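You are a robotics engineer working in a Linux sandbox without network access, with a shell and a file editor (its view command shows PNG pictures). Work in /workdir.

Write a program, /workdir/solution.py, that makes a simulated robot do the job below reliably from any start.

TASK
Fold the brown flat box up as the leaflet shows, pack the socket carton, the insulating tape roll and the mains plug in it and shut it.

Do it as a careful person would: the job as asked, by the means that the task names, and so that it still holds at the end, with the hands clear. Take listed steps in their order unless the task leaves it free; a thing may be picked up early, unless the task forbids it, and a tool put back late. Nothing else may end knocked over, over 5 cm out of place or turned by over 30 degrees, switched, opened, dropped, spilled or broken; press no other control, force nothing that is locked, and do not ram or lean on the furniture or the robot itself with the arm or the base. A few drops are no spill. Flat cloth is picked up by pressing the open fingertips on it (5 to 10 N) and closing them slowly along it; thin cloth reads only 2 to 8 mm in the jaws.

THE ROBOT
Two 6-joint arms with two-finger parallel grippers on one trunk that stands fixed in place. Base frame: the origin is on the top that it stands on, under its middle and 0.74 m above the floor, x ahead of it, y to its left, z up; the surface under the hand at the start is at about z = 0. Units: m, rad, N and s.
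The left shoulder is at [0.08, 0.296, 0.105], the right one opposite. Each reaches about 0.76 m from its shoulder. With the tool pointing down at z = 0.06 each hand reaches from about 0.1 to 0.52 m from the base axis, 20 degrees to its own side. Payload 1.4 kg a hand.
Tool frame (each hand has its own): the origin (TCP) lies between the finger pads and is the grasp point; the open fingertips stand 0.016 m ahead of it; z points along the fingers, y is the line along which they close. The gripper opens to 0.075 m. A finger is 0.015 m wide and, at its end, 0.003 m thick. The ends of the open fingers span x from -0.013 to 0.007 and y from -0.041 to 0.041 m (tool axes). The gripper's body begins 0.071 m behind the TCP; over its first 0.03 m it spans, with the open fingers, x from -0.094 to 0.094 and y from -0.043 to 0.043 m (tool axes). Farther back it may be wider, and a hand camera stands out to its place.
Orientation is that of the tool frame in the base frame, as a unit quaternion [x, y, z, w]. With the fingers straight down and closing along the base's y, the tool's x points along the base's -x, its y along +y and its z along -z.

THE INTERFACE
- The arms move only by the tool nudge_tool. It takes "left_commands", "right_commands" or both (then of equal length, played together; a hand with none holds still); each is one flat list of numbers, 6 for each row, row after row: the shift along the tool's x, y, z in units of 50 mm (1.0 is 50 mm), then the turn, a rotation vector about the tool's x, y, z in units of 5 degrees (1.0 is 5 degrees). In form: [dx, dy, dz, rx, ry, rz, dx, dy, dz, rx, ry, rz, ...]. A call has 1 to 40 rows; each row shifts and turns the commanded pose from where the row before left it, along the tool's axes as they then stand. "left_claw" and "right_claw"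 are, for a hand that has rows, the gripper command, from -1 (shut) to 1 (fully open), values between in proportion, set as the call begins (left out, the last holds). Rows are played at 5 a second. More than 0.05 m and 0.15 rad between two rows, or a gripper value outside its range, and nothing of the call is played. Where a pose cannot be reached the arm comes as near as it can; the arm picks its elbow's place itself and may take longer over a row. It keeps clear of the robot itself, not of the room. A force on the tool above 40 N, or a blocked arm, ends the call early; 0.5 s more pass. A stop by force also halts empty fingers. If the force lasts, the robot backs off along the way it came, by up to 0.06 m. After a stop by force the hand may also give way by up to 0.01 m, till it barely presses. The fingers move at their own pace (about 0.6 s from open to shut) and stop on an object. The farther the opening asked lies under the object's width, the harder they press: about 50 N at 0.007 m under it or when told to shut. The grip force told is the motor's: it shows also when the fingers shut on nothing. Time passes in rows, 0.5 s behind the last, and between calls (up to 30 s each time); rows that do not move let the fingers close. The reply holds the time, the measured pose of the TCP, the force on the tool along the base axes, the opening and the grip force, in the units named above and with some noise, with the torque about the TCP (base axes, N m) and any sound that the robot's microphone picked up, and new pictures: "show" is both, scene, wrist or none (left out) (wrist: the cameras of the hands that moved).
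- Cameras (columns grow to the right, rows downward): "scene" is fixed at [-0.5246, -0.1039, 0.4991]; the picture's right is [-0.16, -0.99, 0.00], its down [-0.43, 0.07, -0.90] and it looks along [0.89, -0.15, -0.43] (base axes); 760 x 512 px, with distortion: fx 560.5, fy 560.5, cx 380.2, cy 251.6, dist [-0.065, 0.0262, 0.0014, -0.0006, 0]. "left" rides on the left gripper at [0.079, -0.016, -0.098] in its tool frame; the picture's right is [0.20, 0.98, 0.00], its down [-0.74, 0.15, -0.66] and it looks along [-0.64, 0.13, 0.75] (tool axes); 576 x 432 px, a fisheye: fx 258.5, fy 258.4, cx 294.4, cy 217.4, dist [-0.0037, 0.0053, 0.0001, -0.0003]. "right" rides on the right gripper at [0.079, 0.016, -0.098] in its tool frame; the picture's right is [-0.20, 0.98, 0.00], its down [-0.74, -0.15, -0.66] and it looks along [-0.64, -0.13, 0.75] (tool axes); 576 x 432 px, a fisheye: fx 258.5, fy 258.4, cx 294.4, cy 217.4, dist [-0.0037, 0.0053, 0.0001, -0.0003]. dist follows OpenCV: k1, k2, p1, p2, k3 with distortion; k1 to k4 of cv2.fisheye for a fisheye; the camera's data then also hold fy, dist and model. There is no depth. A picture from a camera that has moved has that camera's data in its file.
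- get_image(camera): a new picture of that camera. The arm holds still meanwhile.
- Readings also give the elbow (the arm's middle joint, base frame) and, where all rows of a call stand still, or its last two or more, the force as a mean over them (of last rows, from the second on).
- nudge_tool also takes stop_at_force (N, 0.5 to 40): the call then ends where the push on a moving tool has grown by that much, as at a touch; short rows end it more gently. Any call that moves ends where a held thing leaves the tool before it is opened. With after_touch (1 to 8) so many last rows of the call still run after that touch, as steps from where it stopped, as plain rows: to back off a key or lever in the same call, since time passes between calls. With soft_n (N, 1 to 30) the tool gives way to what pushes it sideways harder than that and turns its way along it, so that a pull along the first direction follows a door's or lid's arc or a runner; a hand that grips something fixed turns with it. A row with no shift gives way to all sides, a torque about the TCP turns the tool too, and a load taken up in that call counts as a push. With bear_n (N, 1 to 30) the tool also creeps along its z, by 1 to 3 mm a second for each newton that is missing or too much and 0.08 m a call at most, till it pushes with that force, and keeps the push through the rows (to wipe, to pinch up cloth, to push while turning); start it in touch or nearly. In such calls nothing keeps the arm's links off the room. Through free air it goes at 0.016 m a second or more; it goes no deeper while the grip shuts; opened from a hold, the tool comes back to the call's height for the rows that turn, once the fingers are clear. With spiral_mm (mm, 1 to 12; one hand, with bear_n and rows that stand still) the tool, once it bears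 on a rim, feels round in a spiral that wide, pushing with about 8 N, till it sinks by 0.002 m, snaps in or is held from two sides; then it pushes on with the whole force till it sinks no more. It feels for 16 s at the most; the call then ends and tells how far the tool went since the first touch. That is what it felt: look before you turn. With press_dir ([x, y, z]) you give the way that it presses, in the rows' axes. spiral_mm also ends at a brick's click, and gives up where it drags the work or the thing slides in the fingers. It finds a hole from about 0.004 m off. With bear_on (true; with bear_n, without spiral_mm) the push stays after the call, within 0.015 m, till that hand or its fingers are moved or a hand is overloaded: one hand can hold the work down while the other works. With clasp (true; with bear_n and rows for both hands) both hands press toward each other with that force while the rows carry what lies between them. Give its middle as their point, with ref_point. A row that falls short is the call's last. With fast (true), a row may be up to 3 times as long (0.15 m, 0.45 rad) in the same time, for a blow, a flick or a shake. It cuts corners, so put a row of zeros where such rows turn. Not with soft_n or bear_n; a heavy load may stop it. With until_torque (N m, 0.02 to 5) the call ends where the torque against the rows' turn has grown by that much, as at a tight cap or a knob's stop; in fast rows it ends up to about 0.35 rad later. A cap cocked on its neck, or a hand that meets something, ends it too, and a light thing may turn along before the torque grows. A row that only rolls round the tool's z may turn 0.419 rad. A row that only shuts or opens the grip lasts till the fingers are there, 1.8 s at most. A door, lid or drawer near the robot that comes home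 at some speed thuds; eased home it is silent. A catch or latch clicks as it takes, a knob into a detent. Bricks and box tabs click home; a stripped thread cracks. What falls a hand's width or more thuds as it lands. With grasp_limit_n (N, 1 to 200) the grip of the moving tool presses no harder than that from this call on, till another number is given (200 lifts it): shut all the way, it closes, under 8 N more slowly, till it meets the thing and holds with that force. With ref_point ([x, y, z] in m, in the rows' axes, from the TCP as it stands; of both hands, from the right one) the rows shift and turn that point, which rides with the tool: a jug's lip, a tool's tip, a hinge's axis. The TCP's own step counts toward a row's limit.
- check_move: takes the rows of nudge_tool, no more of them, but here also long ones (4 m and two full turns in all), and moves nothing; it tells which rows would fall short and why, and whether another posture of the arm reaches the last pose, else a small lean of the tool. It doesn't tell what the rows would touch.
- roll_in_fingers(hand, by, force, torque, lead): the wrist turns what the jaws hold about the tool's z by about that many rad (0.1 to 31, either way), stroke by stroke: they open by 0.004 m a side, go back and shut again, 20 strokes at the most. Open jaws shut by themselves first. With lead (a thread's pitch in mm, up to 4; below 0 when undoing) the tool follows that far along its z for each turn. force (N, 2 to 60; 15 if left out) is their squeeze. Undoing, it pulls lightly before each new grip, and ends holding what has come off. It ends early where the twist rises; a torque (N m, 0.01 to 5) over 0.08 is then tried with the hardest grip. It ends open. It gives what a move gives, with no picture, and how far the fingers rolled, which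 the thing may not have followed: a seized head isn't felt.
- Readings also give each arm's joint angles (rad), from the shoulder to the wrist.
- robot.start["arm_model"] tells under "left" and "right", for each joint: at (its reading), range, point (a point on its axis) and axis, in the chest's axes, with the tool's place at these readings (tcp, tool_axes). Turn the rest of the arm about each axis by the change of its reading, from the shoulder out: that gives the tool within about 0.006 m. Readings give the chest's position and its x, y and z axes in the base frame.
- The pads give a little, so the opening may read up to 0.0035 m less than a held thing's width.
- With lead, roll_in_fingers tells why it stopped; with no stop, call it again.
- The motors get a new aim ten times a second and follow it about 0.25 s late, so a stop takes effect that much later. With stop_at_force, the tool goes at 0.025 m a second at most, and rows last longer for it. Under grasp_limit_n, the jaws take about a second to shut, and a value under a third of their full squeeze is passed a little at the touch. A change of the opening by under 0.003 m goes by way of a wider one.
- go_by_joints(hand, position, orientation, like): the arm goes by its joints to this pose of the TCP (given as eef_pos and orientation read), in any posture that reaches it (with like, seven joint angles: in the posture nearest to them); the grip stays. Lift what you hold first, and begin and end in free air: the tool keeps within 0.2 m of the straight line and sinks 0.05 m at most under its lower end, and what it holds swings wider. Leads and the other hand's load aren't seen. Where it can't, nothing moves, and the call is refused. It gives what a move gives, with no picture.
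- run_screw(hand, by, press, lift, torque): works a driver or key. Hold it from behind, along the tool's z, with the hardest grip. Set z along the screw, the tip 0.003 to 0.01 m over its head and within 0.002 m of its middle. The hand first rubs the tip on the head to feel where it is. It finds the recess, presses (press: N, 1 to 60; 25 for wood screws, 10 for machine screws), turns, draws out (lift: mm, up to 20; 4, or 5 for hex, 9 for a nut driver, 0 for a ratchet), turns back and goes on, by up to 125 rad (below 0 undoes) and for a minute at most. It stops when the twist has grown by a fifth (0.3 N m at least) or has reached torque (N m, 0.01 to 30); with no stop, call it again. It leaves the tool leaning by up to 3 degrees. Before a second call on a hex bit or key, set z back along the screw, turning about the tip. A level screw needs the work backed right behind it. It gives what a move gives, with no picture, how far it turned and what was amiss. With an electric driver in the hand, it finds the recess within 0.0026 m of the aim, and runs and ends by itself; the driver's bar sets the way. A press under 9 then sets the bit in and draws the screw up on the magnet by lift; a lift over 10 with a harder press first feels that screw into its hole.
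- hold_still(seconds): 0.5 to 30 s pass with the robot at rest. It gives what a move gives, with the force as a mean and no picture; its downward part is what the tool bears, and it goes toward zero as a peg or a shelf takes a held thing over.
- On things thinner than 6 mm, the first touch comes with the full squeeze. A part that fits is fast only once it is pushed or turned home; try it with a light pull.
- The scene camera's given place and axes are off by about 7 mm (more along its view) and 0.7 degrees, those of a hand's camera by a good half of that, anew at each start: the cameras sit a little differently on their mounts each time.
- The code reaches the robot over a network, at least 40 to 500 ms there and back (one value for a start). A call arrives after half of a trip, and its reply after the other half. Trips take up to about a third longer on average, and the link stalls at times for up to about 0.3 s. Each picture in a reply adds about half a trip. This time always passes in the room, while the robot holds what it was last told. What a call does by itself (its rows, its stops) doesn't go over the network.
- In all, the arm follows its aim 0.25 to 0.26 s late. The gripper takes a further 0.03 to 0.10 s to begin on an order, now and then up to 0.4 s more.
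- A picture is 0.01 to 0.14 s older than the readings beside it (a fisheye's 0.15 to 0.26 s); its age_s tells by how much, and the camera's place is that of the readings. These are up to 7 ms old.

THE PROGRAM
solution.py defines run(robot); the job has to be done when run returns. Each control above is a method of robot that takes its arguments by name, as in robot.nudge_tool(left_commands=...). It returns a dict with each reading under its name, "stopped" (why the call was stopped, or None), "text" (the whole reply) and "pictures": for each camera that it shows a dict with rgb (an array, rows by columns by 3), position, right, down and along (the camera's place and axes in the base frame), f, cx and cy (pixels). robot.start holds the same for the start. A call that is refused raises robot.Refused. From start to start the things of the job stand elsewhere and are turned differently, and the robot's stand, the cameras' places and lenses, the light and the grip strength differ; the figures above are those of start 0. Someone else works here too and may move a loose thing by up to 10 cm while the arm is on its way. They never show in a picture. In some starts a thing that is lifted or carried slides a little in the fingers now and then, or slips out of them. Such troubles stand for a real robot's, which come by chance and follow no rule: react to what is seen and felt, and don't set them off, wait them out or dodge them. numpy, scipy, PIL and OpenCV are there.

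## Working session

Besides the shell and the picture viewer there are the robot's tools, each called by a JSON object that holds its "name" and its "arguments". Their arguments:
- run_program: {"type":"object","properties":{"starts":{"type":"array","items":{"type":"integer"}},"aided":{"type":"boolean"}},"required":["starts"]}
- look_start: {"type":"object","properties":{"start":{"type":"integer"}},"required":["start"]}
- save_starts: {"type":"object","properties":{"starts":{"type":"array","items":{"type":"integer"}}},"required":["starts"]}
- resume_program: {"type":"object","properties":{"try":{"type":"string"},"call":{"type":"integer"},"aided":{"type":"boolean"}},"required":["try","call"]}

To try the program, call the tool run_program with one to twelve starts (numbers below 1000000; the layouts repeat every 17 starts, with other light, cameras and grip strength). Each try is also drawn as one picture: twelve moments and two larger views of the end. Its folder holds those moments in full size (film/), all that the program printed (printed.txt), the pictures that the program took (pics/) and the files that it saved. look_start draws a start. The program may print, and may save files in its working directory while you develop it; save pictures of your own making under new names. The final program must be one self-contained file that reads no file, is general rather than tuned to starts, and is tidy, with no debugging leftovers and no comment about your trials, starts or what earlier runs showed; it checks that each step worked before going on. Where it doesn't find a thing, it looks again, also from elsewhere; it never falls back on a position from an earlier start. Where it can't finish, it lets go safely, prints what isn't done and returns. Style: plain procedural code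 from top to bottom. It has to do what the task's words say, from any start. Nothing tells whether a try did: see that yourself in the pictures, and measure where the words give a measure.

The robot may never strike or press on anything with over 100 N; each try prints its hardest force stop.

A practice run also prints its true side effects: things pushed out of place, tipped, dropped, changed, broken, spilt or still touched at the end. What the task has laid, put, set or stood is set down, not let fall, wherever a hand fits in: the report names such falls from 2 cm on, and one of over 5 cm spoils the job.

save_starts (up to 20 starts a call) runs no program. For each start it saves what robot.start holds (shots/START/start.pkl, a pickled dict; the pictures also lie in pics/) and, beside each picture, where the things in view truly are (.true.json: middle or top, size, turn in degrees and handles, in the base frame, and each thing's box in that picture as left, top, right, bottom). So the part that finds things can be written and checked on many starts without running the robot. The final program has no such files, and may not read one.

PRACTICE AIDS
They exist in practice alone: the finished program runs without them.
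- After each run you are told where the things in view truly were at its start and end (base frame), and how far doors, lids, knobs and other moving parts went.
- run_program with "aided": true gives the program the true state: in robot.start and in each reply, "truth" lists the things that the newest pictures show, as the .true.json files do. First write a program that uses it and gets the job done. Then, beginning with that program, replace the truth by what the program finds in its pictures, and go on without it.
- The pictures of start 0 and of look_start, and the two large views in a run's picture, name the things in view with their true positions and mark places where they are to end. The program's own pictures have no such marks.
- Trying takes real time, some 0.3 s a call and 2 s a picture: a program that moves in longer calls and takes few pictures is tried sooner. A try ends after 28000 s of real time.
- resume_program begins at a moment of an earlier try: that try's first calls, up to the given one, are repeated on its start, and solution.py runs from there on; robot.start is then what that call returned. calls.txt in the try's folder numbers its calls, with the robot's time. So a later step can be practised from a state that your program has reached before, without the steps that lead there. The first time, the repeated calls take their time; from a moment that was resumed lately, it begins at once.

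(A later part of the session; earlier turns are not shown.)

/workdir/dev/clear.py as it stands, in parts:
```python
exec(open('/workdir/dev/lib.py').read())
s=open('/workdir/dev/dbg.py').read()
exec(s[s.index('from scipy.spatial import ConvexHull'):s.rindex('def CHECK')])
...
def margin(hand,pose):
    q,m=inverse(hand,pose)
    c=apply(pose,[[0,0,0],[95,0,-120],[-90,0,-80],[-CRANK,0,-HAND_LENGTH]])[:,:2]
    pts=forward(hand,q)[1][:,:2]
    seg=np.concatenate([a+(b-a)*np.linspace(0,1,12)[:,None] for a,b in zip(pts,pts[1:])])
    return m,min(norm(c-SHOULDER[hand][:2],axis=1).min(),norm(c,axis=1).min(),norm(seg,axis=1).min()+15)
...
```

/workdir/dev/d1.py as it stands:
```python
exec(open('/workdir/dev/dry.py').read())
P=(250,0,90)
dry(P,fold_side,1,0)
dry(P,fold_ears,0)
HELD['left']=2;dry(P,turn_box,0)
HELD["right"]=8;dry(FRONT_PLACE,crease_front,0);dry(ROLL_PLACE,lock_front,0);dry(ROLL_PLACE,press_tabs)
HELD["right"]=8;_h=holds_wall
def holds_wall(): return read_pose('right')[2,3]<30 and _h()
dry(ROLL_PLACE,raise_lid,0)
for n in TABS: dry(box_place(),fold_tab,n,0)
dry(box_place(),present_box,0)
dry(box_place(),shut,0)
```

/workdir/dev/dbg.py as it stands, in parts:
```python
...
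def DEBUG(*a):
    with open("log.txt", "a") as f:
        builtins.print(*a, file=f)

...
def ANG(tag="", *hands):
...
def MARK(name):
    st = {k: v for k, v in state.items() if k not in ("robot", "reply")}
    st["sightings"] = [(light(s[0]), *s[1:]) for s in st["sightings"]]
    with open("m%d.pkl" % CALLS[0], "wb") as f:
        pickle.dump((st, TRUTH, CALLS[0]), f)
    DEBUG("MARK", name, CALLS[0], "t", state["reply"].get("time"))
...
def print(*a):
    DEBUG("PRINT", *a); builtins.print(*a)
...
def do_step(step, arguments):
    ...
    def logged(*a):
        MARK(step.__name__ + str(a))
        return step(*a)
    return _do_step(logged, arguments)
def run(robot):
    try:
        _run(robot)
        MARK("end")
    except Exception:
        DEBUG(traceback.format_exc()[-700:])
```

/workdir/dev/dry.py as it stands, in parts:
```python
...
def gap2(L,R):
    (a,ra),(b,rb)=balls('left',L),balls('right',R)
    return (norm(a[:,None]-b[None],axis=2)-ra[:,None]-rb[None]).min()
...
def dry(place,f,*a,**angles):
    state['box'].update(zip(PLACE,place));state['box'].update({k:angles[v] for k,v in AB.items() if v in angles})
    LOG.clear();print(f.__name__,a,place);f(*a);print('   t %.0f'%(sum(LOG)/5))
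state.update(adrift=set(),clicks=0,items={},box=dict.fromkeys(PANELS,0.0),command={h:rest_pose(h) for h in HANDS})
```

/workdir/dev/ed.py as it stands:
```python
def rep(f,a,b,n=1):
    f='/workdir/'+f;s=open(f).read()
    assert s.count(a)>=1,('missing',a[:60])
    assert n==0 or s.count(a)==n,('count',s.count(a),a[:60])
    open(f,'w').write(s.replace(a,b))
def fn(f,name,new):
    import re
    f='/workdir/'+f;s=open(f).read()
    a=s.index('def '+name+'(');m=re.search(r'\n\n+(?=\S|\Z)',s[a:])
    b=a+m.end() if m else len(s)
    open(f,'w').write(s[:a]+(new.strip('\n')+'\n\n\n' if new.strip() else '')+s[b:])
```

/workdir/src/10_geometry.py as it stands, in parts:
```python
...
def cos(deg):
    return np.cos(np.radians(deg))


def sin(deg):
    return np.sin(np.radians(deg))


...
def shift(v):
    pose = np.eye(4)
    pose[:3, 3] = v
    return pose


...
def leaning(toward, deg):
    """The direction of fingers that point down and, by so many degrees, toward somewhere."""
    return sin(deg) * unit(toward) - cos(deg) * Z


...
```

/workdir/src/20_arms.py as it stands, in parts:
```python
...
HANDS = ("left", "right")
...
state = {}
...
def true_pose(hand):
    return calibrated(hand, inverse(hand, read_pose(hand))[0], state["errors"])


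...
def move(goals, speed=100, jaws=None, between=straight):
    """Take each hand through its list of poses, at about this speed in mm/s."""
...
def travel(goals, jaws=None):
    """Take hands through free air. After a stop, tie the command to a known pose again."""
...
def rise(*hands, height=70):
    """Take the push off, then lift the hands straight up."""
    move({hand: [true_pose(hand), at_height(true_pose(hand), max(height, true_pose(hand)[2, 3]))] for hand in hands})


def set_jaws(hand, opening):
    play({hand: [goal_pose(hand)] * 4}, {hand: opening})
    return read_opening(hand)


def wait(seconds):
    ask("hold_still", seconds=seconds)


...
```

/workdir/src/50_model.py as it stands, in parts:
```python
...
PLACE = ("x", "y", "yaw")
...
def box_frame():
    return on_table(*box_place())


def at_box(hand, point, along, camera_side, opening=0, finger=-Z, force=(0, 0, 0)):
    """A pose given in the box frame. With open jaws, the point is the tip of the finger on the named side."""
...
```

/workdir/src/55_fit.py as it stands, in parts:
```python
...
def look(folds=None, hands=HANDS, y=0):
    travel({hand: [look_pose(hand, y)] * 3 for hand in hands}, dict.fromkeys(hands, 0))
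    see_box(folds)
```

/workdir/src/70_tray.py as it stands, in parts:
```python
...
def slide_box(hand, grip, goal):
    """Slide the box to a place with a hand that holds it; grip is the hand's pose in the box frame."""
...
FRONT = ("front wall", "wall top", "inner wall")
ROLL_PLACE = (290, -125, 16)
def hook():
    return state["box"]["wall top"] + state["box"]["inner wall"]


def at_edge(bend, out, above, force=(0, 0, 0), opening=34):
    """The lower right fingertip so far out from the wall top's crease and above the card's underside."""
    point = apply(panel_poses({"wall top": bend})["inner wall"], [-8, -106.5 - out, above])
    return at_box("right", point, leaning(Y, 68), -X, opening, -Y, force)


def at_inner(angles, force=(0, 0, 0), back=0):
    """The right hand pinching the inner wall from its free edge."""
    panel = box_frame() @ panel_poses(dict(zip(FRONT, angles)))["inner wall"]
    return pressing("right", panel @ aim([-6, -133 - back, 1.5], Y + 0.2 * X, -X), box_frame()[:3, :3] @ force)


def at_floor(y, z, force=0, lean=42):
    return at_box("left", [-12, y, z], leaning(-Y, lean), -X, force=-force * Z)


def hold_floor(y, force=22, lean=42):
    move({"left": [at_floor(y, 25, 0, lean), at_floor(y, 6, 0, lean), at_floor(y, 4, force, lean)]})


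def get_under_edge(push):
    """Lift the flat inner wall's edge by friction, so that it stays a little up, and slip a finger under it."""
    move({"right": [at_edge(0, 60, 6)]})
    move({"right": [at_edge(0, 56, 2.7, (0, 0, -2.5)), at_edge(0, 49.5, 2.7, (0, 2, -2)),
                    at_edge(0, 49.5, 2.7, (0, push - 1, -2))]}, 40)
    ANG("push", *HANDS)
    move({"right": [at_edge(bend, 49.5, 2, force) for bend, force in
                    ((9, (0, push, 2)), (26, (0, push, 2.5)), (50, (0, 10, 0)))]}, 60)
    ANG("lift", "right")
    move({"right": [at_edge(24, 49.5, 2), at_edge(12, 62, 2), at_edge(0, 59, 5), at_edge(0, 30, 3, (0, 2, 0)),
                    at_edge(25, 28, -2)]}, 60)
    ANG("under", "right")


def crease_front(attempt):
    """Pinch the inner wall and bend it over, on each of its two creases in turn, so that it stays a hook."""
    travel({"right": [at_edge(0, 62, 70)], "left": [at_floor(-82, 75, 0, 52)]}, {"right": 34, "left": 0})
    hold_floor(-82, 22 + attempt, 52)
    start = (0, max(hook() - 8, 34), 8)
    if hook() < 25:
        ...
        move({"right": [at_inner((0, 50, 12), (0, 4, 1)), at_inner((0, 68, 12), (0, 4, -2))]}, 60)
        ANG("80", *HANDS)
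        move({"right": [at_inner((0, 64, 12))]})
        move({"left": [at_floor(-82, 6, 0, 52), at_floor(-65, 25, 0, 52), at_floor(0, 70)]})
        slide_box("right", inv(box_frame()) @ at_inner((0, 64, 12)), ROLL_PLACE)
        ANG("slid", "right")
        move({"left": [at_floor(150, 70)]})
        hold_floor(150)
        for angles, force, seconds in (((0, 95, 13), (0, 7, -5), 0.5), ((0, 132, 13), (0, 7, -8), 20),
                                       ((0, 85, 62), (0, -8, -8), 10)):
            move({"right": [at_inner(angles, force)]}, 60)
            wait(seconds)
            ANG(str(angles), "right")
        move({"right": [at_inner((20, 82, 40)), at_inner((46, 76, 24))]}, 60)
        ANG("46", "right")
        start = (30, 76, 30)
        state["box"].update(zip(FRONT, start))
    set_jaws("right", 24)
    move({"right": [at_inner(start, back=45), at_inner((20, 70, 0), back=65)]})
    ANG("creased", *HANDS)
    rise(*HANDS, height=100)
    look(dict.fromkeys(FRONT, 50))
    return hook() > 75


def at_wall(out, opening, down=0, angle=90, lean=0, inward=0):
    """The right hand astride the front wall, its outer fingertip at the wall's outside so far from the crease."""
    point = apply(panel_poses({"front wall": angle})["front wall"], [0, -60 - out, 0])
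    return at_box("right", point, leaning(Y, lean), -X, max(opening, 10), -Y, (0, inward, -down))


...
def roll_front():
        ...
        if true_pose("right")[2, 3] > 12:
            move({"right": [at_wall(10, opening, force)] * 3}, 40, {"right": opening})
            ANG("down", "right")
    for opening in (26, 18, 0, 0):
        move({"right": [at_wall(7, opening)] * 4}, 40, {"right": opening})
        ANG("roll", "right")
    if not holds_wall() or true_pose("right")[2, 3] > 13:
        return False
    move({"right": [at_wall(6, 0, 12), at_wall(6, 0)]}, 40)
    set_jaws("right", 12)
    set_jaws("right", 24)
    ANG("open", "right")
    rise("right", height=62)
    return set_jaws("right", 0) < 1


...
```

{"name": "resume_program", "arguments": {"try": "062_start7", "call": 217, "aided": true}}

```text
start 7: the program ran to its end; ended at 747 s after 147 calls; force stops 0; side effects: none; picture: runs/063_start7/film.png
truly, at the start (base frame, m): brown flat box middle [0.168, -0.098, 0.002], turned 78.0 degrees; socket carton middle [0.299, -0.312, 0.013], turned 133.0 degrees; brown flat box inside top [0.166, -0.097, 0.003], turned 78.0 degrees; insulating tape roll middle [0.193, 0.096, 0.009], turned -62.0 degrees; mains plug middle [0.187, 0.22, 0.01], turned 124.0 degrees; brown flat box left front ear middle [0.23, -0.227, 0.002], turned to -0.0 degrees (shut 90.0, open 0.0); brown flat box inner wall middle [0.301, -0.125, 0.002], turned to 0.0 degrees (shut 90.0, open 0.0); brown flat box wall top middle [0.276, -0.12, 0.002], turned to 0.0 degrees (shut 90.0, open 0.0); brown flat box front wall middle [0.251, -0.115, 0.002], turned to 0.0 degrees (shut 90.0, open 0.0); brown flat box left side middle [0.145, -0.21, 0.002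], turned to -0.0 degrees (shut 90.0, open 0.0); brown flat box right front ear middle [0.276, -0.003, 0.002], turned to 0.0 degrees (shut 90.0, open 0.0); brown flat box right side middle [0.191, 0.014, 0.002], turned to -0.0 degrees (shut 90.0, open 0.0); brown flat box left back ear middle [0.063, -0.193, 0.002], turned to 0.0 degrees (shut 90.0, open 0.0); brown flat box back wall middle [0.085, -0.081, 0.002], turned to -0.0 degrees (shut 90.0, open 0.0); brown flat box right back ear middle [0.109, 0.031, 0.002], turned to 0.0 degrees (shut 90.0, open 0.0); brown flat box left lid wing middle [-0.015, -0.166, 0.002], turned to 0.0 degrees (shut 90.0, open 0.0)
truly, at the end (base frame, m): brown flat box middle [0.301, -0.158, 0.002], turned 15.0 degrees; socket carton middle [0.212, -0.334, 0.013], turned -139.0 degrees; brown flat box inside top [0.301, -0.156, 0.003], turned 15.0 degrees; insulating tape roll middle [0.301, 0.335, 0.009], turned -43.0 degrees; mains plug middle [0.205, 0.339, 0.01], turned 141.0 degrees; brown flat box inner wall middle [0.329, -0.264, 0.031], turned to 1.0 degrees (shut 90.0, open 0.0); brown flat box left front ear middle [0.251, -0.234, 0.029], turned to 85.2 degrees (shut 90.0, open 0.0); brown flat box wall top middle [0.329, -0.261, 0.005], turned to 82.5 degrees (shut 90.0, open 0.0); brown flat box front wall middle [0.323, -0.239, 0.002], turned to 0.5 degrees (shut 90.0, open 0.0); brown flat box right front ear middle [0.381, -0.199, 0.028], turned to 84.5 degrees (shut 90.0, open 0.0); brown flat box left side middle [0.208, -0.182, 0.024], turned to 79.1 degrees (shut 90.0, open 0.0); brown flat box left back ear middle [0.218, -0.12, 0.028], turned to 91.0 degrees (shut 90.0, open 0.0); brown flat box right side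 middle [0.393, -0.133, 0.024], turned to 80.9 degrees (shut 90.0, open 0.0); brown flat box right back ear middle [0.354, -0.085, 0.028], turned to 92.9 degrees (shut 90.0, open 0.0); brown flat box back wall middle [0.279, -0.076, 0.002], turned to 0.4 degrees (shut 90.0, open 0.0); brown flat box lid flap middle [0.24, 0.072, 0.002], turned to 0.3 degrees (shut 90.0, open 0.0)
truly, parts that move: brown flat box left front ear turns from 90 (shut) to 0 (open) degrees: -0 at the start, -5.1 to 144.2 on the way, 85.2 at the end; brown flat box inner wall turns from 90 (shut) to 0 (open) degrees: 0 at the start, -2.6 to 11.7 on the way, 1 at the end; brown flat box wall top turns from 90 (shut) to 0 (open) degrees: 0 at the start, 0 to 138.6 on the way, 82.5 at the end; brown flat box front wall turns from 90 (shut) to 0 (open) degrees: 0 at the start, -0.1 to 6.4 on the way, 0.5 at the end; brown flat box left side turns from 90 (shut) to 0 (open) degrees: -0 at the start, -0 to 136.9 on the way, 79.1 at the end; brown flat box right front ear turns from 90 (shut) to 0 (open) degrees: 0 at the start, -4.2 to 143.2 on the way, 84.5 at the end; brown flat box right side turns from 90 (shut) to 0 (open) degrees: -0 at the start, -0 to 136.5 on the way, 80.9 at the end; brown flat box left back ear turns from 90 (shut) to 0 (open) degrees: 0 at the start, -5.1 to 154.2 on the way, 91 at the end
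Not done: locking the front wall; raising the back wall; folding the right wing; folding the left wing; folding the flap; turning the box for packing; packing the three things; shutting the box
```

```bash
cd /workdir && ./sec 063_start7 '_front' 150
```

```text
MARK crease_front(0,) 217 t 448.4
221 push l[-10 -82 -0.1] F[-4 7 22] o0.0 r[-11 -147 19.7] F[1 -11 -0] o34.4 | Ls=79 Rs=82 Lf=85 Rf=84 Lb=91 Rb=93  
222 lift r[-11 -122 66.2] F[3 -2 -2] o33.8 | wt=7  
223 under r[-9 -145 17.9] F[0 -18 4] o34.0 | wt=4 iw=-2  
227 creased l[-10 -82 -0.1] F[-5 6 21] o0.0 r[-7 -105 108.4] F[-3 -3 -3] o23.8 | wt=6  
232 fit [284.  -39.5   0.4] err [-2.3 -1.8 -0.4] fw=2(0) wt=2(6) iw=-2(-1)
MARK crease_front(1,) 232 t 476.8
236 push l[-12 -82 -1.9] F[-4 8 24] o0.0 r[-9 -136 26.8] F[-1 -2 -2] o34.1 | wt=14 iw=4 off [ 3. -1.  0.] 
237 lift r[-9 -125 53.9] F[6 -9 -6] o34.2 | wt=49 iw=12 off [ 3. -3.  0.] 
238 under r[-9 -127 25.5] F[2 -4 -2] o34.2 | wt=21 iw=2 off [ 4. -3.  0.] 
240 pinch r[-6 -129 17.7] F[1 -2 -0] o2.3 | wt=36 iw=7 off [ 4. -3.  0.] 
241 80 l[-10 -84 -0.1] F[-3 6 22] o0.0 r[-7 -114 26.1] F[-5 -8 -5] o2.3 | wt=69 iw=11 off [ 3. -3.  0.] 
   ~ 244 brown flat box [0.278, -0.04, 0.002] -> [0.283, -0.117, 0.002] 
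245 slid r[-6 -115 31.4] F[-1 3 0] o2.3 | fw=5 wt=60 iw=9 off [4. 0. 0.] 
249 (0, 95, 13) r[-5 -98 26.0] F[1 -7 2] o2.3 | fw=0 wt=99 off [ 6. -1.  1.] 
251 (0, 132, 13) r[-8 -84 17.6] F[-0 -8 3] o2.3 | Lf=87 Rf=87 wt=137 iw=6 off [ 5. -1.  1.] 
253 (0, 85, 62) r[-7 -89 17.3] F[2 6 6] o2.3 |  off [ 5. -2.  0.] 
254 46 r[-8 -82 57.3] F[-3 -9 -1] o2.3 | Rf=85 fw=5 wt=125 bw=6 lid=5 off [ 4. -1.  0.] tilt 11
256 creased l[-11 152 -1.9] F[0 6 19] o0.0 r[-9 -104 108.2] F[3 1 1] o24.3 | Lf=85 fw=0 wt=83 iw=1 bw=-0 lid=0 off [ 5. -3.  0.] 
261 fit [ 295.1 -128.9   15.9] err [-0.9 -1.1  0.1] fw=-1(0) wt=85(83) iw=2(1)
MARK lock_front(0,) 261 t 559.7
264 22 r[-0 -92 27.4] F[3 -3 -4] o42.1 | fw=5 wt=121 iw=4  
265 55 r[0 -77 41.0] F[4 -6 0] o38.0 | wt=117 off [ 3. -2. -0.] 
266 70 r[-1 -62 44.8] F[3 -3 1] o38.0 | wt=125 off [ 3. -2. -0.] 
267 86 r[-5 -37 41.6] F[-5 -1 -2] o37.7 | fw=1 wt=85 iw=1 off [ 3. -3. -0.] 
268 83 r[-8 -51 17.4] F[0 -1 0] o35.1 | wt=83 off [ 3. -3. -0.] 
269 down r[-10 -49 2.2] F[-1 -1 1] o35.0 |  off [ 3. -3. -0.] 
270 roll r[-4 -50 6.3] F[1 1 -1] o25.6 |  off [ 3. -4. -0.] 
271 roll r[-3 -53 7.0] F[1 1 -0] o17.5 |  off [ 3. -4. -0.] 
272 roll r[-1 -57 8.5] F[2 1 -0] o0.0 |  off [ 3. -4. -0.] 
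273 roll r[-1 -57 8.5] F[1 1 -1] o0.0 |  off [ 3. -4. -0.] 
280 fit [ 297.3 -135.2   15.6] err [-1.7 -1.5 -0.2] fw=3(0) wt=77(82) iw=8(1)
MARK lock_front(1,) 280 t 594.1
283 22 r[0 -91 29.5] F[2 -4 -0] o41.9 | fw=6 wt=120 iw=4 off [ 3. -2.  0.] 
284 55 r[1 -76 42.3] F[1 -5 -3] o37.8 | wt=118 off [ 3. -2.  0.] 
285 70 r[-1 -61 45.2] F[0 -3 -0] o37.9 | wt=127 off [ 3. -2.  0.] 
286 86 r[-4 -35 42.4] F[1 -2 -0] o37.5 | fw=1 wt=84 iw=1 off [ 3. -2.  0.] 
287 83 r[-7 -52 18.6] F[3 -1 2] o34.7 |  off [ 4. -3.  0.] 
288 down r[-10 -48 2.2] F[1 -0 1] o34.7 |  off [ 4. -3.  0.] 
289 roll r[-3 -50 7.5] F[0 2 -1] o26.0 |  off [ 4. -4.  0.] 
290 roll r[-2 -54 8.4] F[1 -0 0] o17.5 |  off [ 4. -4.  0.] 
291 roll r[-3 -57 8.4] F[0 1 0] o0.0 |  off [ 4. -4.  0.] 
292 roll r[-2 -57 8.4] F[0 0 -2] o0.0 |  off [ 4. -4.  0.] 
299 fit [ 300.4 -141.4   15.5] err [-1.6 -1.7 -0.3] fw=0(0) wt=71(82) iw=16(1)
MARK lock_front(2,) 299 t 628.7
302 22 r[-0 -91 28.9] F[3 -3 -2] o42.3 | fw=6 wt=122 iw=4 off [ 4. -3. -1.] 
303 55 r[1 -74 42.7] F[7 -8 -0] o38.5 |  off [ 4. -3. -1.] 
304 70 r[-1 -57 45.2] F[-2 -2 -0] o38.3 | wt=130 off [ 4. -3. -1.] 
305 86 r[-6 -33 40.7] F[5 -2 0] o38.2 | fw=1 wt=83 iw=1 off [ 4. -3. -1.] 
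306 83 r[-8 -50 18.2] F[6 -1 2] o35.0 |  off [ 4. -3. -1.] 
307 down r[-10 -47 2.5] F[1 -0 2] o35.1 |  off [ 4. -4. -1.] 
308 roll r[-4 -49 8.1] F[1 0 -1] o26.2 |  off [ 4. -4. -1.] 
309 roll r[-3 -53 8.2] F[-0 0 -1] o18.4 |  off [ 4. -4. -1.] 
310 roll r[-2 -57 8.9] F[1 1 -1] o0.1 |  off [ 4. -4. -1.] 
311 roll r[-2 -57 8.9] F[1 1 -1] o0.1 |  off [ 4. -4. -1.] 
318 fit [ 302.9 -147.8   15.1] err [-2.  -1.1  0.3] fw=0(1) wt=52(82) iw=36(1)
MARK lock_front(3,) 318 t 663.7
321 22 r[-0 -91 30.1] F[5 -8 -2] o42.8 | fw=2 wt=112 off [ 4. -4. -0.] 
322 55 r[1 -76 43.3] F[4 -4 -1] o38.2 | fw=6 wt=120 iw=4 off [ 4. -4. -0.] 
323 70 r[1 -59 45.3] F[-5 -2 1] o38.2 | wt=130 off [ 4. -4. -0.] 
324 86 r[-7 -35 40.4] F[2 -1 -3] o37.7 | fw=1 wt=83 iw=1 off [ 4. -4. -0.] 
325 83 r[-8 -50 18.4] F[1 -1 1] o34.7 |  off [ 4. -5. -0.] 
326 down r[-9 -47 2.3] F[0 -1 2] o34.8 |  off [ 4. -5. -0.] 
327 roll r[-3 -48 7.2] F[1 1 -1] o25.5 |  off [ 5. -5. -0.] 
328 roll r[-2 -51 8.3] F[1 -0 0] o17.6 |  off [ 5. -5. -0.] 
329 roll r[-1 -56 8.7] F[1 0 1] o0.1 |  off [ 5. -5. -0.] 
330 roll r[-1 -56 8.7] F[1 0 1] o0.1 |  off [ 5. -6. -0.] 
337 fit [ 306.4 -155.6   14.7] err [-1.4 -1.8 -0. ] fw=4(1) wt=48(82) iw=40(1)
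MARK lock_front(4,) 337 t 698.5
340 22 r[1 -91 28.1] F[2 -4 -1] o41.8 | fw=6 wt=122 iw=4 off [ 3. -2.  0.] 
341 55 r[1 -74 41.7] F[2 -4 1] o37.9 |  off [ 3. -2.  0.] 
342 70 r[0 -58 44.8] F[1 -3 1] o37.9 | wt=129 off [ 3. -2.  0.] 
343 86 r[-4 -35 40.7] F[2 -0 0] o37.9 | fw=1 wt=84 iw=1 off [ 3. -2.  0.] 
344 83 r[-9 -51 18.2] F[1 -2 -1] o34.9 |  off [ 3. -3.  0.] 
345 down r[-10 -46 2.4] F[0 -0 2] o34.9 |  off [ 3. -3.  0.] 
346 roll r[-3 -49 6.3] F[-0 0 -2] o25.9 |  off [ 3. -3.  0.] 
347 roll r[-2 -53 7.0] F[0 -0 -0] o17.8 |  off [ 4. -4.  0.] 
348 roll r[-2 -56 8.2] F[1 1 -0] o0.0 |  off [ 4. -4.  0.] 
349 roll r[-2 -56 8.2] F[1 1 -1] o0.0 |  off [ 4. -4.  0.] 
356 fit [ 310.  -162.5   14.7] err [-0.9 -1.7 -0.1] fw=1(0) wt=67(82) iw=21(1)
PRINT Not done: locking the front wall; raising the back wall; folding the right wing; folding the left wing; folding the flap; turning the box for pa
MARK end 364 t 747.0
```

```bash
cd /workdir/dev && python3 - <<'E'
from ed import *
f='src/70_tray.py'
fn(f,'get_under_edge','''
def get_under_edge(push):
    """Lift the flat inner wall's edge by friction, so that it stays a little up, and slip a finger under it."""
    for _ in range(2):
        move({"right": [at_edge(0, 60, 6)]})
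        move({"right": [at_edge(0, 56, 2.7, (0, 0, -2.5)), at_edge(0, 49.5, 2.7, (0, 2, -2)),
                        at_edge(0, 49.5, 2.7, (0, push - 1, -2))]}, 40)
        ANG("push", *HANDS)
        if (inv(at_edge(0, 49.5, 2.7)) @ true_pose("right"))[2, 3] > 12:
            break
        move({"right": [at_edge(bend, 49.5, 2, force) for bend, force in
                        ((9, (0, push, 2)), (26, (0, push, 2.5)), (50, (0, 10, 0)))]}, 60)
        ANG("lift", "right")
        move({"right": [at_edge(24, 49.5, 2), at_edge(12, 62, 2)]}, 60)
    else:
        move({"right": [at_edge(0, 59, 2.7, (0, 0, -2)), at_edge(0, 30, 2.7, (0, 2, -1))]}, 60)
    move({"right": [at_edge(25, 28, -2)]}, 60)
    ANG("under", "right")
''')
s=open('../'+f).read()
a=s.index('        for angles, force, seconds in');b=s.index('        state["box"].update(zip(FRONT, start))')
s=s[:a]+'''        for angles, force, seconds in (((0, 95, 13), (0, 7, -5), 0.5), ((0, 132, 13), (0, 7, -8), 10),
                                       ((0, 82, 5), (0, 0, -5), 0.5), ((0, 82, 12), (0, -15, -6), 0.5),
                                       ((0, 82, 35), (0, -15, -8), 0.5), ((0, 82, 63), (0, -15, -8), 8),
                                       ((0, 78, 30), (0, 0, -2), 0.5)):
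            move({"right": [at_inner(angles, force)]}, 60)
            wait(seconds)
            ANG(str(angles), "right")
        rise("left", height=25)
        hold_floor(36, 24, 52)
        move({"right": [at_inner((20, 76, 28)), at_inner((42, 74, 24), (0, 1, 1))]}, 60)
        ANG("46", "right")
        start = (28, 76, 30)
'''+s[b:]
open('../'+f,'w').write(s)
rep('dev/dbg.py','''        MARK(step.__name__ + str(a))
''','''        MARK(step.__name__ + str(a))
        if a[-1] >= globals().get("TRIES", 9): raise EOFError
''')
rep('dev/dbg.py','''    except Exception:
        DEBUG(trace''','''    except EOFError: pass
    except Exception:
        DEBUG(trace''')
E
cd /workdir; python3 dev/d1.py | sed -n '/^crease_front/,/^lock/p'; echo "LAST=6;TRIES=1" > dev/e4.py; ./mk dev/e4.py runs/062_start7/m217.pkl
```

```text
crease_front (0,) (280, -38, 0)
   hold_floor:137/crease_front:162 llow=-45@9 of 10
   crease_front:174 llow=-33@0 gap=28@5 of 12
   hold_floor:137/crease_front:187 llow=-41@16 of 17
   crease_front:188 gap=9@5 of 6
   set_jaws:180/crease_front:192 gap=9@0 of 4
   crease_front:193 gap=24@0 of 9
   rise:176/crease_front:195 llow=-41@0 of 11
   t 63
lock_front (0,) (290, -125, 16)
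```

```bash
cd /workdir && cat > dev/d3.py <<'E'
exec(open('/workdir/dev/dry.py').read())
state['box'].update(zip(PLACE,ROLL_PLACE))
for R in (at_inner((42,74,24),(0,1,1)),at_inner((38,72,22),(0,1,1))):
  for x in (-50,-12,30):
    print(x,[(l,k,round(gap2(L,R)),round(margin('left',L)[0]*100),round(margin('left',L)[1])) for l in (52,62) for k in (-.4,0,.4) for L in [at_box('left',[x,40,4],leaning(-Y+k*X,l),-X,force=-24*Z)]])
E
python3 dev/d3.py
```

```text
-50 [(52, -0.4, 9, 73, 133), (52, 0, 26, 51, 93), (52, 0.4, 66, 46, 65), (62, -0.4, 26, 63, 133), (62, 0, 48, 39, 90), (62, 0.4, 94, 32, 60)]
-12 [(52, -0.4, 21, 84, 169), (52, 0, 11, 58, 128), (52, 0.4, 38, 49, 97), (62, -0.4, 44, 74, 169), (62, 0, 36, 46, 125), (62, 0.4, 63, 35, 92)]
30 [(52, -0.4, 45, 97, 209), (52, 0, 24, 68, 167), (52, 0.4, 12, 55, 134), (62, -0.4, 68, 88, 210), (62, 0, 45, 56, 164), (62, 0.4, 41, 41, 128)]
-50 [(52, -0.4, 46, 73, 133), (52, 0, 62, 51, 93), (52, 0.4, 93, 46, 65), (62, -0.4, 63, 63, 133), (62, 0, 84, 39, 90), (62, 0.4, 121, 32, 60)]
-12 [(52, -0.4, 55, 84, 169), (52, 0, 50, 58, 128), (52, 0.4, 70, 49, 97), (62, -0.4, 77, 74, 169), (62, 0, 74, 46, 125), (62, 0.4, 97, 35, 92)]
30 [(52, -0.4, 73, 97, 209), (52, 0, 57, 68, 167), (52, 0.4, 50, 55, 134), (62, -0.4, 98, 88, 210), (62, 0, 79, 56, 164), (62, 0.4, 79, 41, 128)]
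```

```bash
cd /workdir && sed -i 's/at_inner((42, 74, 24), (0, 1, 1))/at_inner((41, 72, 21), (0, 1, 1))/' src/70_tray.py && ./mk dev/e4.py runs/062_start7/m217.pkl
```

```text
(no output)
```

{"name": "resume_program", "arguments": {"try": "062_start7", "call": 217, "aided": true}}

```text
start 7: the program ran to its end; ended at 577 s after 63 calls; force stops 1, the hardest at 40 N; side effects: none; picture: runs/064_start7/film.png
truly, at the start (base frame, m): brown flat box middle [0.168, -0.098, 0.002], turned 78.0 degrees; socket carton middle [0.299, -0.312, 0.013], turned 133.0 degrees; brown flat box inside top [0.166, -0.097, 0.003], turned 78.0 degrees; insulating tape roll middle [0.193, 0.096, 0.009], turned -62.0 degrees; mains plug middle [0.187, 0.22, 0.01], turned 124.0 degrees; brown flat box left front ear middle [0.23, -0.227, 0.002], turned to -0.0 degrees (shut 90.0, open 0.0); brown flat box inner wall middle [0.301, -0.125, 0.002], turned to 0.0 degrees (shut 90.0, open 0.0); brown flat box wall top middle [0.276, -0.12, 0.002], turned to 0.0 degrees (shut 90.0, open 0.0); brown flat box front wall middle [0.251, -0.115, 0.002], turned to 0.0 degrees (shut 90.0, open 0.0); brown flat box left side middle [0.145, -0.21, 0.002], turned to -0.0 degrees (shut 90.0, open 0.0); brown flat box right front ear middle [0.276, -0.003, 0.002], turned to 0.0 degrees (shut 90.0, open 0.0); brown flat box right side middle [0.191, 0.014, 0.002], turned to -0.0 degrees (shut 90.0, open 0.0); brown flat box left back ear middle [0.063, -0.193, 0.002], turned to 0.0 degrees (shut 90.0, open 0.0); brown flat box back wall middle [0.085, -0.081, 0.002], turned to -0.0 degrees (shut 90.0, open 0.0); brown flat box right back ear middle [0.109,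 0.031, 0.002], turned to 0.0 degrees (shut 90.0, open 0.0); brown flat box left lid wing middle [-0.015, -0.166, 0.002], turned to 0.0 degrees (shut 90.0, open 0.0)
truly, at the end (base frame, m): brown flat box middle [0.289, -0.139, 0.002], turned 16.0 degrees; socket carton middle [0.212, -0.334, 0.013], turned -139.0 degrees; brown flat box inside top [0.288, -0.138, 0.003], turned 16.0 degrees; insulating tape roll middle [0.301, 0.335, 0.009], turned -43.0 degrees; mains plug middle [0.205, 0.339, 0.01], turned 141.0 degrees; brown flat box inner wall middle [0.312, -0.223, 0.052], turned to 2.7 degrees (shut 90.0, open 0.0); brown flat box left front ear middle [0.241, -0.214, 0.028], turned to 88.8 degrees (shut 90.0, open 0.0); brown flat box left side middle [0.198, -0.165, 0.024], turned to 82.0 degrees (shut 90.0, open 0.0); brown flat box left back ear middle [0.207, -0.102, 0.027], turned to 91.0 degrees (shut 90.0, open 0.0); brown flat box lid middle [0.245, 0.018, 0.002], turned to -0.3 degrees (shut 90.0, open 0.0); brown flat box wall top middle [0.315, -0.234, 0.029], turned to 81.7 degrees (shut 90.0, open 0.0); brown flat box back wall middle [0.266, -0.058, 0.002], turned to 0.2 degrees (shut 90.0, open 0.0); brown flat box front wall middle [0.311, -0.217, 0.014], turned to 32.8 degrees (shut 90.0, open 0.0); brown flat box left lid wing middle [0.145, -0.007, 0.002], turned to 0.3 degrees (shut 90.0, open 0.0); brown flat box right back ear middle [0.341, -0.066, 0.027], turned to 92.9 degrees (shut 90.0, open 0.0); brown flat box right front ear middle [0.369, -0.178, 0.028], turned to 88.6 degrees (shut 90.0, open 0.0)
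truly, parts that move: brown flat box left front ear turns from 90 (shut) to 0 (open) degrees: -0 at the start, -0 to 151.7 on the way, 88.8 at the end; brown flat box inner wall turns from 90 (shut) to 0 (open) degrees: 0 at the start, -1.4 to 15 on the way, 2.7 at the end; brown flat box wall top turns from 90 (shut) to 0 (open) degrees: 0 at the start, 0 to 137 on the way, 81.7 at the end; brown flat box front wall turns from 90 (shut) to 0 (open) degrees: 0 at the start, -0.2 to 65.6 on the way, 32.8 at the end; brown flat box left side turns from 90 (shut) to 0 (open) degrees: -0 at the start, -0 to 86.2 on the way, 82 at the end; brown flat box right front ear turns from 90 (shut) to 0 (open) degrees: 0 at the start, 0 to 151.9 on the way, 88.6 at the end; brown flat box right side turns from 90 (shut) to 0 (open) degrees: -0 at the start, -0 to 86.9 on the way, 81.7 at the end; brown flat box left back ear turns from 90 (shut) to 0 (open) degrees: 0 at the start, 0 to 91.3 on the way, 91 at the end
```

```bash
cd /workdir && ./lg | cut -c1-150
```

```text
== 064_start7
MARK crease_front(0,) 217 t 448.4
221 push l[-10 -82 -0.1] F[-4 7 22] o0.0 r[-10 -147 19.6] F[-3 -10 2] o34.3 | Ls=79 Rs=82 Lf=85 Rf=84 Lb=91 Rb=93  
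222 lift r[-10 -123 65.7] F[6 -6 -3] o34.0 | wt=4  
225 push l[-10 -82 -0.2] F[-4 5 20] o0.0 r[-11 -147 19.0] F[-4 -6 4] o34.0 |   
226 lift r[-11 -125 59.9] F[4 -10 -3] o34.0 | wt=45 iw=15  
   ! 228 [('stopped', 'stopped in row 5 (right hand): the force on the tool passed its limit at 40 N (the readings are from after the stop); the comma
229 under r[-9 -126 24.4] F[4 -5 -2] o34.0 | wt=19 iw=2  
231 pinch r[-6 -125 19.0] F[1 -1 1] o2.2 | fw=2 wt=30 iw=9  
232 80 l[-10 -86 8.3] F[-1 -0 2] o0.0 r[-7 -102 29.9] F[-3 -5 -0] o2.2 | fw=4 wt=59 iw=14 off [-1. 11.  0.] 
   ~ 235 brown flat box [0.273, -0.028, 0.002] -> [0.279, -0.114, 0.002] 
236 slid r[-6 -115 30.4] F[-2 2 0] o2.2 | wt=57  
240 (0, 95, 13) r[-7 -95 27.0] F[-1 -6 4] o2.2 | fw=-0 wt=97 iw=10  
242 (0, 132, 13) r[-9 -81 17.2] F[0 -6 4] o2.2 | Rf=86 wt=137 iw=8  
244 (0, 82, 5) r[-6 -108 28.7] F[2 0 7] o2.2 | Rf=84 wt=84 iw=3  
246 (0, 82, 12) r[-7 -120 29.0] F[-0 10 8] o2.2 | wt=85 iw=10 off [  3. -12.  -1.] 
248 (0, 82, 35) r[-7 -109 26.6] F[-0 9 9] o2.2 | wt=107 off [  3. -12.  -1.] 
250 (0, 82, 63) r[-7 -98 19.4] F[-1 8 7] o2.2 | Rf=86 wt=134 off [  4. -12.  -1.] 
252 (0, 78, 30) r[-6 -108 27.5] F[-0 0 1] o2.2 | Rf=84 wt=105 iw=4 off [  4. -12.  -1.] 
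255 46 r[-7 -90 57.6] F[-3 -10 -0] o2.2 | fw=22 bw=7 off [  4. -12.  -0.] tilt 7
257 creased l[-3 39 -5.2] F[-2 9 20] o0.0 r[-7 -102 106.2] F[-1 2 -2] o24.2 | fw=4 wt=81 iw=3 bw=0 off [  5. -14.  -0.] 
266 fit [ 295.8 -138.4   15.3] err [-0.1 -1.6 -0.5] fw=-2(4) wt=62(81) iw=31(3)
MARK lock_front(0,) 266 t 546.0
269 22 r[0 -93 27.1] F[2 -5 0] o42.0 | fw=12 wt=119 iw=6 off [ 3. -3.  0.] 
270 55 r[1 -87 33.9] F[7 -10 -1] o38.2 | Lf=94 Rf=94 fw=26 wt=115 off [ 3. -3.  0.] 
271 70 r[1 -78 39.1] F[-3 -9 3] o38.2 | Lf=113 Rf=110 fw=42 wt=112 off [ 3. -3.  0.] 
272 86 r[1 -64 44.4] F[1 -9 5] o38.2 | Ls=85 Rs=86 Lf=150 Rf=150 fw=63 wt=105 off [ 3. -3.  0.] 
273 83 r[2 -63 45.8] F[-2 -6 20] o34.7 | Lf=152 Rf=152 fw=66 off [ 3. -3.  0.] 
280 fit [ 298.5 -143.9   15.3] err [-0.5 -2.1 -0.5] fw=42(33) wt=71(82) iw=5(3)
MARK lock_front(1,) 280 t 576.9
```

```bash
cd /workdir/dev && python3 - <<'E'
from ed import *
f='src/70_tray.py'
rep(f,'[at_edge(0, 59, 2.7, (0, 0, -2)), at_edge(0, 30, 2.7, (0, 2, -1))]','[at_edge(0, 59, 4), at_edge(0, 45, 2.5), at_edge(0, 30, 3.5)]')
fn(f,'at_floor','''
def at_floor(y, z, force=0, lean=42, pull=0):
    return at_box("left", [-12, y, z], leaning(-Y, lean), -X, force=(0, pull, -force))
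''')
fn(f,'crease_front','''
def bend_hook():
    """Bend the three creases one after the other; the side toward which the hand pulls decides which one gives."""
    move({"right": [at_inner((0, 48, 12), (0, 4, 1)), at_inner((0, 64, 12), (0, 4, -1))]}, 60)
    ANG("76", *HANDS)
    move({"right": [at_inner((0, 55, 8))]})
    move({"left": [at_floor(-82, 6, 0, 52), at_floor(-65, 25, 0, 52)]})
    hold_floor(10, 24, 50)
    move({"right": [at_inner((wall, 48, 4), (0, 3 * sin(wall), 3 * cos(wall))) for wall in (20, 40, 64)]}, 60)
    ANG("64", *HANDS)
    move({"right": [at_inner((40, 48, 4)), at_inner((20, 52, 6))]}, 60)
    rise("left")
    slide_box("right", inv(box_frame()) @ at_inner((20, 52, 6)), ROLL_PLACE)
    ANG("slid", "right")
    move({"left": [at_floor(160, 70)]})
    hold_floor(160)
    for angles, push in (((18, 65, 13), 6), ((17, 84, 13), 6), ((17, 84, 15), -7), ((16, 84, 35), -7), ((15, 84, 56), -7)):
        move({"right": [at_inner(angles, (0, push, 0.3 * push - 3))] * 2, "left": [at_floor(160, 4, 22, pull=-0.7 * push)]}, 60)
        ANG(str(angles), "right")
    wait(8)
    move({"right": [at_inner((20, 60, 35))]}, 60)
    state["box"].update(zip(FRONT, (20, 55, 33)))


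def crease_front(attempt):
    """Pinch the inner wall and bend it over, so that the front wall stays a little up, with a hook at its top."""
    travel({"right": [at_edge(0, 62, 70)], "left": [at_floor(-82, 75, 0, 52)]}, {"right": 34, "left": 0})
    hold_floor(-82, 22 + attempt, 52)
    start = (0, max(hook() - 8, 34), 8)
    if hook() < 28:
        get_under_edge(15 + attempt)
    else:
        move({"right": [at_inner(start, back=40)]})
    move({"right": [at_inner(start)] * 3}, 60, {"right": 24})
    if set_jaws("right", 0) > 0.9:
        ANG("pinch", "right")
        bend_hook()
    set_jaws("right", 24)
    move({"right": [true_pose("right") @ shift(-45 * Z)]})
    ANG("creased", *HANDS)
    rise(*HANDS, height=100)
    look(dict.fromkeys(FRONT, 50))
    return hook() > 62
''')
E
cd /workdir; python3 dev/d1.py | sed -n '/^crease_front/,/^lock/p';./mk dev/e4.py runs/062_start7/m217.pkl
```

```text
crease_front (0,) (280, -38, 0)
   hold_floor:137/crease_front:185 llow=-45@9 of 10
   bend_hook:164/crease_front:194 llow=-33@0 of 8
   t 60
lock_front (0,) (290, -125, 16)
```

```bash
cd /workdir/dev && python3 - <<'E'
from ed import *
f='src/70_tray.py'
rep(f,'''    move({"right": [at_wall(6, 0, 12), at_wall(6, 0)]}, 40)
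    set_jaws("right", 12)
''','''    MARK("squeezed")
    for opening, force in ((8, 24), (7, 30)):
        if state["clicks"] < 2:
            set_jaws("right", 13)
            move({"right": [at_wall(24, 13)]}, 60)
            ANG("up", "right")
            set_jaws("right", opening)
            ANG("soft %.0f" % state["reply"]["right_grasp_force"], "right")
            move({"right": [at_wall(24, 0, force), at_wall(16, 0, force)]}, 40)
            ANG("milk", "right")
            move({"right": [at_wall(true_pose("right")[2, 3], 0, 6)]}, 60)
    set_jaws("right", 13)
''')
E
cd /workdir; ./mk dev/e4.py runs/062_start7/m217.pkl
```

```text
(no output)
```

{"name": "resume_program", "arguments": {"try": "062_start7", "call": 217, "aided": true}}

```text
start 7: the program ran to its end; ended at 552 s after 53 calls; force stops 0; side effects: none; picture: runs/065_start7/film.png
truly, at the start (base frame, m): brown flat box middle [0.168, -0.098, 0.002], turned 78.0 degrees; socket carton middle [0.299, -0.312, 0.013], turned 133.0 degrees; brown flat box inside top [0.166, -0.097, 0.003], turned 78.0 degrees; insulating tape roll middle [0.193, 0.096, 0.009], turned -62.0 degrees; mains plug middle [0.187, 0.22, 0.01], turned 124.0 degrees; brown flat box left front ear middle [0.23, -0.227, 0.002], turned to -0.0 degrees (shut 90.0, open 0.0); brown flat box inner wall middle [0.301, -0.125, 0.002], turned to 0.0 degrees (shut 90.0, open 0.0); brown flat box wall top middle [0.276, -0.12, 0.002], turned to 0.0 degrees (shut 90.0, open 0.0); brown flat box front wall middle [0.251, -0.115, 0.002], turned to 0.0 degrees (shut 90.0, open 0.0); brown flat box left side middle [0.145, -0.21, 0.002], turned to -0.0 degrees (shut 90.0, open 0.0); brown flat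 box right front ear middle [0.276, -0.003, 0.002], turned to 0.0 degrees (shut 90.0, open 0.0); brown flat box right side middle [0.191, 0.014, 0.002], turned to -0.0 degrees (shut 90.0, open 0.0); brown flat box left back ear middle [0.063, -0.193, 0.002], turned to 0.0 degrees (shut 90.0, open 0.0); brown flat box back wall middle [0.085, -0.081, 0.002], turned to -0.0 degrees (shut 90.0, open 0.0); brown flat box right back ear middle [0.109, 0.031, 0.002], turned to 0.0 degrees (shut 90.0, open 0.0); brown flat box left lid wing middle [-0.015, -0.166, 0.002], turned to 0.0 degrees (shut 90.0, open 0.0)
truly, at the end (base frame, m): brown flat box middle [0.288, -0.131, 0.002], turned 16.0 degrees; socket carton middle [0.212, -0.334, 0.013], turned -139.0 degrees; brown flat box inside top [0.287, -0.13, 0.003], turned 16.0 degrees; insulating tape roll middle [0.301, 0.335, 0.009], turned -43.0 degrees; mains plug middle [0.205, 0.339, 0.01], turned 141.0 degrees; brown flat box inner wall middle [0.309, -0.205, 0.057], turned to 2.9 degrees (shut 90.0, open 0.0); brown flat box left front ear middle [0.241, -0.208, 0.028], turned to 85.2 degrees (shut 90.0, open 0.0); brown flat box left side middle [0.197, -0.158, 0.024], turned to 82.0 degrees (shut 90.0, open 0.0); brown flat box left back ear middle [0.205, -0.096, 0.027], turned to 91.1 degrees (shut 90.0, open 0.0); brown flat box wall top middle [0.313, -0.219, 0.036], turned to 77.5 degrees (shut 90.0, open 0.0); brown flat box lid middle [0.242, 0.025, 0.002], turned to -0.2 degrees (shut 90.0, open 0.0); brown flat box front wall middle [0.31, -0.206, 0.018], turned to 45.2 degrees (shut 90.0, open 0.0); brown flat box back wall middle [0.264, -0.051, 0.002], turned to 0.2 degrees (shut 90.0, open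 0.0); brown flat box left lid wing middle [0.141, -0.001, 0.002], turned to 0.2 degrees (shut 90.0, open 0.0); brown flat box right back ear middle [0.337, -0.047, 0.027], turned to 69.5 degrees (shut 90.0, open 0.0); brown flat box right front ear middle [0.369, -0.171, 0.028], turned to 84.5 degrees (shut 90.0, open 0.0)
truly, parts that move: brown flat box left front ear turns from 90 (shut) to 0 (open) degrees: -0 at the start, -0 to 131.6 on the way, 85.2 at the end; brown flat box inner wall turns from 90 (shut) to 0 (open) degrees: 0 at the start, -0.8 to 13.7 on the way, 2.9 at the end; brown flat box wall top turns from 90 (shut) to 0 (open) degrees: 0 at the start, 0 to 130.7 on the way, 77.5 at the end; brown flat box front wall turns from 90 (shut) to 0 (open) degrees: 0 at the start, 0 to 85.7 on the way, 45.2 at the end; brown flat box left side turns from 90 (shut) to 0 (open) degrees: -0 at the start, -0 to 91.8 on the way, 82 at the end; brown flat box right front ear turns from 90 (shut) to 0 (open) degrees: 0 at the start, 0 to 126.1 on the way, 84.5 at the end; brown flat box right side turns from 90 (shut) to 0 (open) degrees: -0 at the start, -0 to 91.6 on the way, 81.7 at the end; brown flat box left back ear turns from 90 (shut) to 0 (open) degrees: 0 at the start, 0 to 91.3 on the way, 91.1 at the end
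```

```bash
cd /workdir && ./lg | cut -c1-150
```

```text
== 065_start7
MARK crease_front(0,) 217 t 448.4
221 push l[-10 -82 -0.1] F[-4 7 22] o0.0 r[-11 -147 19.1] F[-4 -7 1] o34.3 | Ls=79 Rs=82 Lf=85 Rf=84 Lb=91 Rb=93  
222 lift r[-10 -124 62.2] F[-1 -1 -3] o34.0 | wt=14  
225 push l[-10 -82 -0.1] F[-4 6 22] o0.0 r[-10 -136 27.3] F[-4 2 1] o34.0 | wt=16 iw=2  
226 lift r[-8 -126 54.0] F[-2 0 -4] o34.4 | wt=44 iw=12  
229 under r[-8 -129 26.2] F[2 -3 -2] o33.8 | wt=19 iw=2  
231 pinch r[-5 -128 19.3] F[-2 0 2] o2.2 | wt=32 iw=10  
232 76 l[-10 -83 -0.3] F[-3 6 21] o0.0 r[-6 -113 28.8] F[-1 -5 3] o2.2 | wt=63 iw=12  
236 64 l[3 11 -2.3] F[-9 3 27] o0.0 r[-6 -70 69.3] F[5 0 -2] o2.2 | Rs=86 Rf=86 Rb=45 fw=63 wt=46 iw=6 off [ 4. -1.  0.] 
   ~ 239 brown flat box [0.278, -0.037, 0.002] -> [0.278, -0.116, 0.002] 
240 slid r[-6 -111 47.8] F[-2 3 -0] o2.2 | Rs=82 Rf=84 Rb=69 fw=24  
243 (18, 65, 13) r[-5 -101 48.7] F[-0 -5 4] o2.2 | wt=62 iw=9 off [ 1. -3.  1.] 
244 (17, 84, 13) r[-6 -92 46.4] F[-0 -5 3] o2.2 | wt=80 off [ 1. -3.  1.] 
245 (17, 84, 15) r[-4 -100 40.4] F[2 4 4] o2.2 | fw=15 wt=88 iw=14 off [ 3. -4.  1.] 
246 (16, 84, 35) r[-4 -93 32.6] F[-3 2 3] o2.2 | fw=10 wt=110 off [ 3. -4.  1.] 
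247 (15, 84, 56) r[-4 -86 24.8] F[-1 3 4] o2.2 | Lf=91 Rf=91 wt=130 off [ 3. -5.  1.] 
251 creased l[-8 160 -3.0] F[-4 4 22] o0.0 r[-14 -81 81.6] F[3 0 -2] o24.2 | Lf=85 Rf=84 fw=20 wt=77 iw=3 off [ 3. -5.  1.] 
256 fit [ 292.2 -130.4   16.4] err [-1.7 -0.7 -0.4] fw=22(20) wt=60(77) iw=24(3)
MARK lock_front(0,) 256 t 524.2
259 22 r[0 -92 29.7] F[-3 -1 1] o41.8 | Lf=88 fw=40 wt=104 off [ 5. -3. -1.] 
260 55 r[-0 -74 42.6] F[2 -5 -1] o37.8 | Lf=93 Rf=89 fw=51 wt=99 iw=4 off [ 5. -3. -1.] 
261 70 r[0 -63 44.2] F[2 -6 2] o38.2 | Ls=81 Lf=109 Rf=104 fw=65 wt=97 off [ 5. -3. -1.] 
262 86 r[0 -51 42.6] F[-4 -5 2] o38.3 | Ls=89 Rs=89 Lf=128 Rf=122 fw=82 wt=94 off [ 5. -3. -1.] 
263 83 r[1 -51 42.3] F[2 -4 19] o35.4 | Ls=92 Rs=92 Lf=132 Rf=126 fw=86 off [ 5. -3. -1.] 
270 fit [ 296.  -134.    16.2] err [-1.9 -0.2  0.4] fw=53(45) wt=25(78) iw=51(3)
MARK lock_front(1,) 270 t 551.2
```

```bash
cd /workdir/dev && python3 - <<'E'
from ed import *
f='src/70_tray.py'
fn(f,'hold_floor','''
def hold_floor(y, force=22, lean=42):
    move({"left": [at_floor(y, 65, 0, lean), at_floor(y, 6, 0, lean), at_floor(y, 4, force, lean)]})
''')
fn(f,'bend_hook','''
def bend_hook():
    """Bend the three creases one after the other; the side toward which the hand pulls decides which one gives."""
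    move({"right": [at_inner((0, 48, 12), (0, 4, 1)), at_inner((0, 60, 12), (0, 4, -1))]}, 60)
    ANG("72", *HANDS)
    move({"right": [at_inner((0, 48, 8))]})
    rise("left")
    slide_box("right", inv(box_frame()) @ at_inner((0, 48, 8)), ROLL_PLACE)
    ANG("slid", "right")
    hold_floor(160)
    for bends, push, down in (((45, 10), -8, 13), ((48, 30), -8, 13), ((50, 52), -8, 12), ((50, 74), -8, 12),
                              ((60, 64), 9, 6), ((85, 61), 9, 6)):
        move({"right": [at_inner((0, *bends), (0, push, -down))] * 2, "left": [at_floor(160, 4, 22, pull=-0.6 * push)]}, 60)
        ANG(str(bends), "right")
    wait(8)
    move({"right": [at_inner((0, 55, 42))]}, 60)
    ANG("back", "right")
    rise("left")
    hold_floor(30, 26, 46)
    move({"right": [at_inner((wall, 50, 38), (0, 3 * sin(wall), 3 * cos(wall))) for wall in (20, 43)]}, 60)
    ANG("43", *HANDS)
    move({"right": [at_inner((22, 52, 42))]}, 60)
    state["box"].update(zip(FRONT, (18, 50, 42)))
''')
E
cd /workdir; python3 dev/d1.py | sed -n '/^crease_front/,/^press/p';./mk dev/e4.py runs/062_start7/m217.pkl
```

```text
crease_front (0,) (280, -38, 0)
   hold_floor:137/crease_front:186 llow=-45@9 of 10
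   rise:176/bend_hook:164/crease_front:195 llow=-45@0 of 10
   hold_floor:137/bend_hook:176/crease_front:195 llow=-35@19 of 20
   rise:176/crease_front:199 llow=-35@0 of 12
   t 63
lock_front (0,) (290, -125, 16)Traceback (most recent call last):
  File "/workdir/dev/d1.py", line 6, in <module>
    HELD["right"]=8;dry(FRONT_PLACE,crease_front,0);dry(ROLL_PLACE,lock_front,0);dry(ROLL_PLACE,press_tabs)
                                                    ~~~^^^^^^^^^^^^^^^^^^^^^^^^^
  File "<string>", line 40, in dry
  File "/workdir/src/70_tray.py", line 278, in lock_front
    if state["box"]["front wall"] > 78 or roll_front():
                                          ~~~~~~~~~~^^
  File "/workdir/src/70_tray.py", line 244, in roll_front
    ANG("soft %.0f" % state["reply"]["right_grasp_force"], "right")
                      ~~~~~^^^^^^^^^
KeyError: 'reply'
```

```bash
cd /workdir; sed -i "s/^state.update(adrift=set(),/state.update(reply={'right_grasp_force':0},adrift=set(),/" dev/dry.py; ./mk dev/e4.py runs/062_start7/m217.pkl
```

```text
(no output)
```

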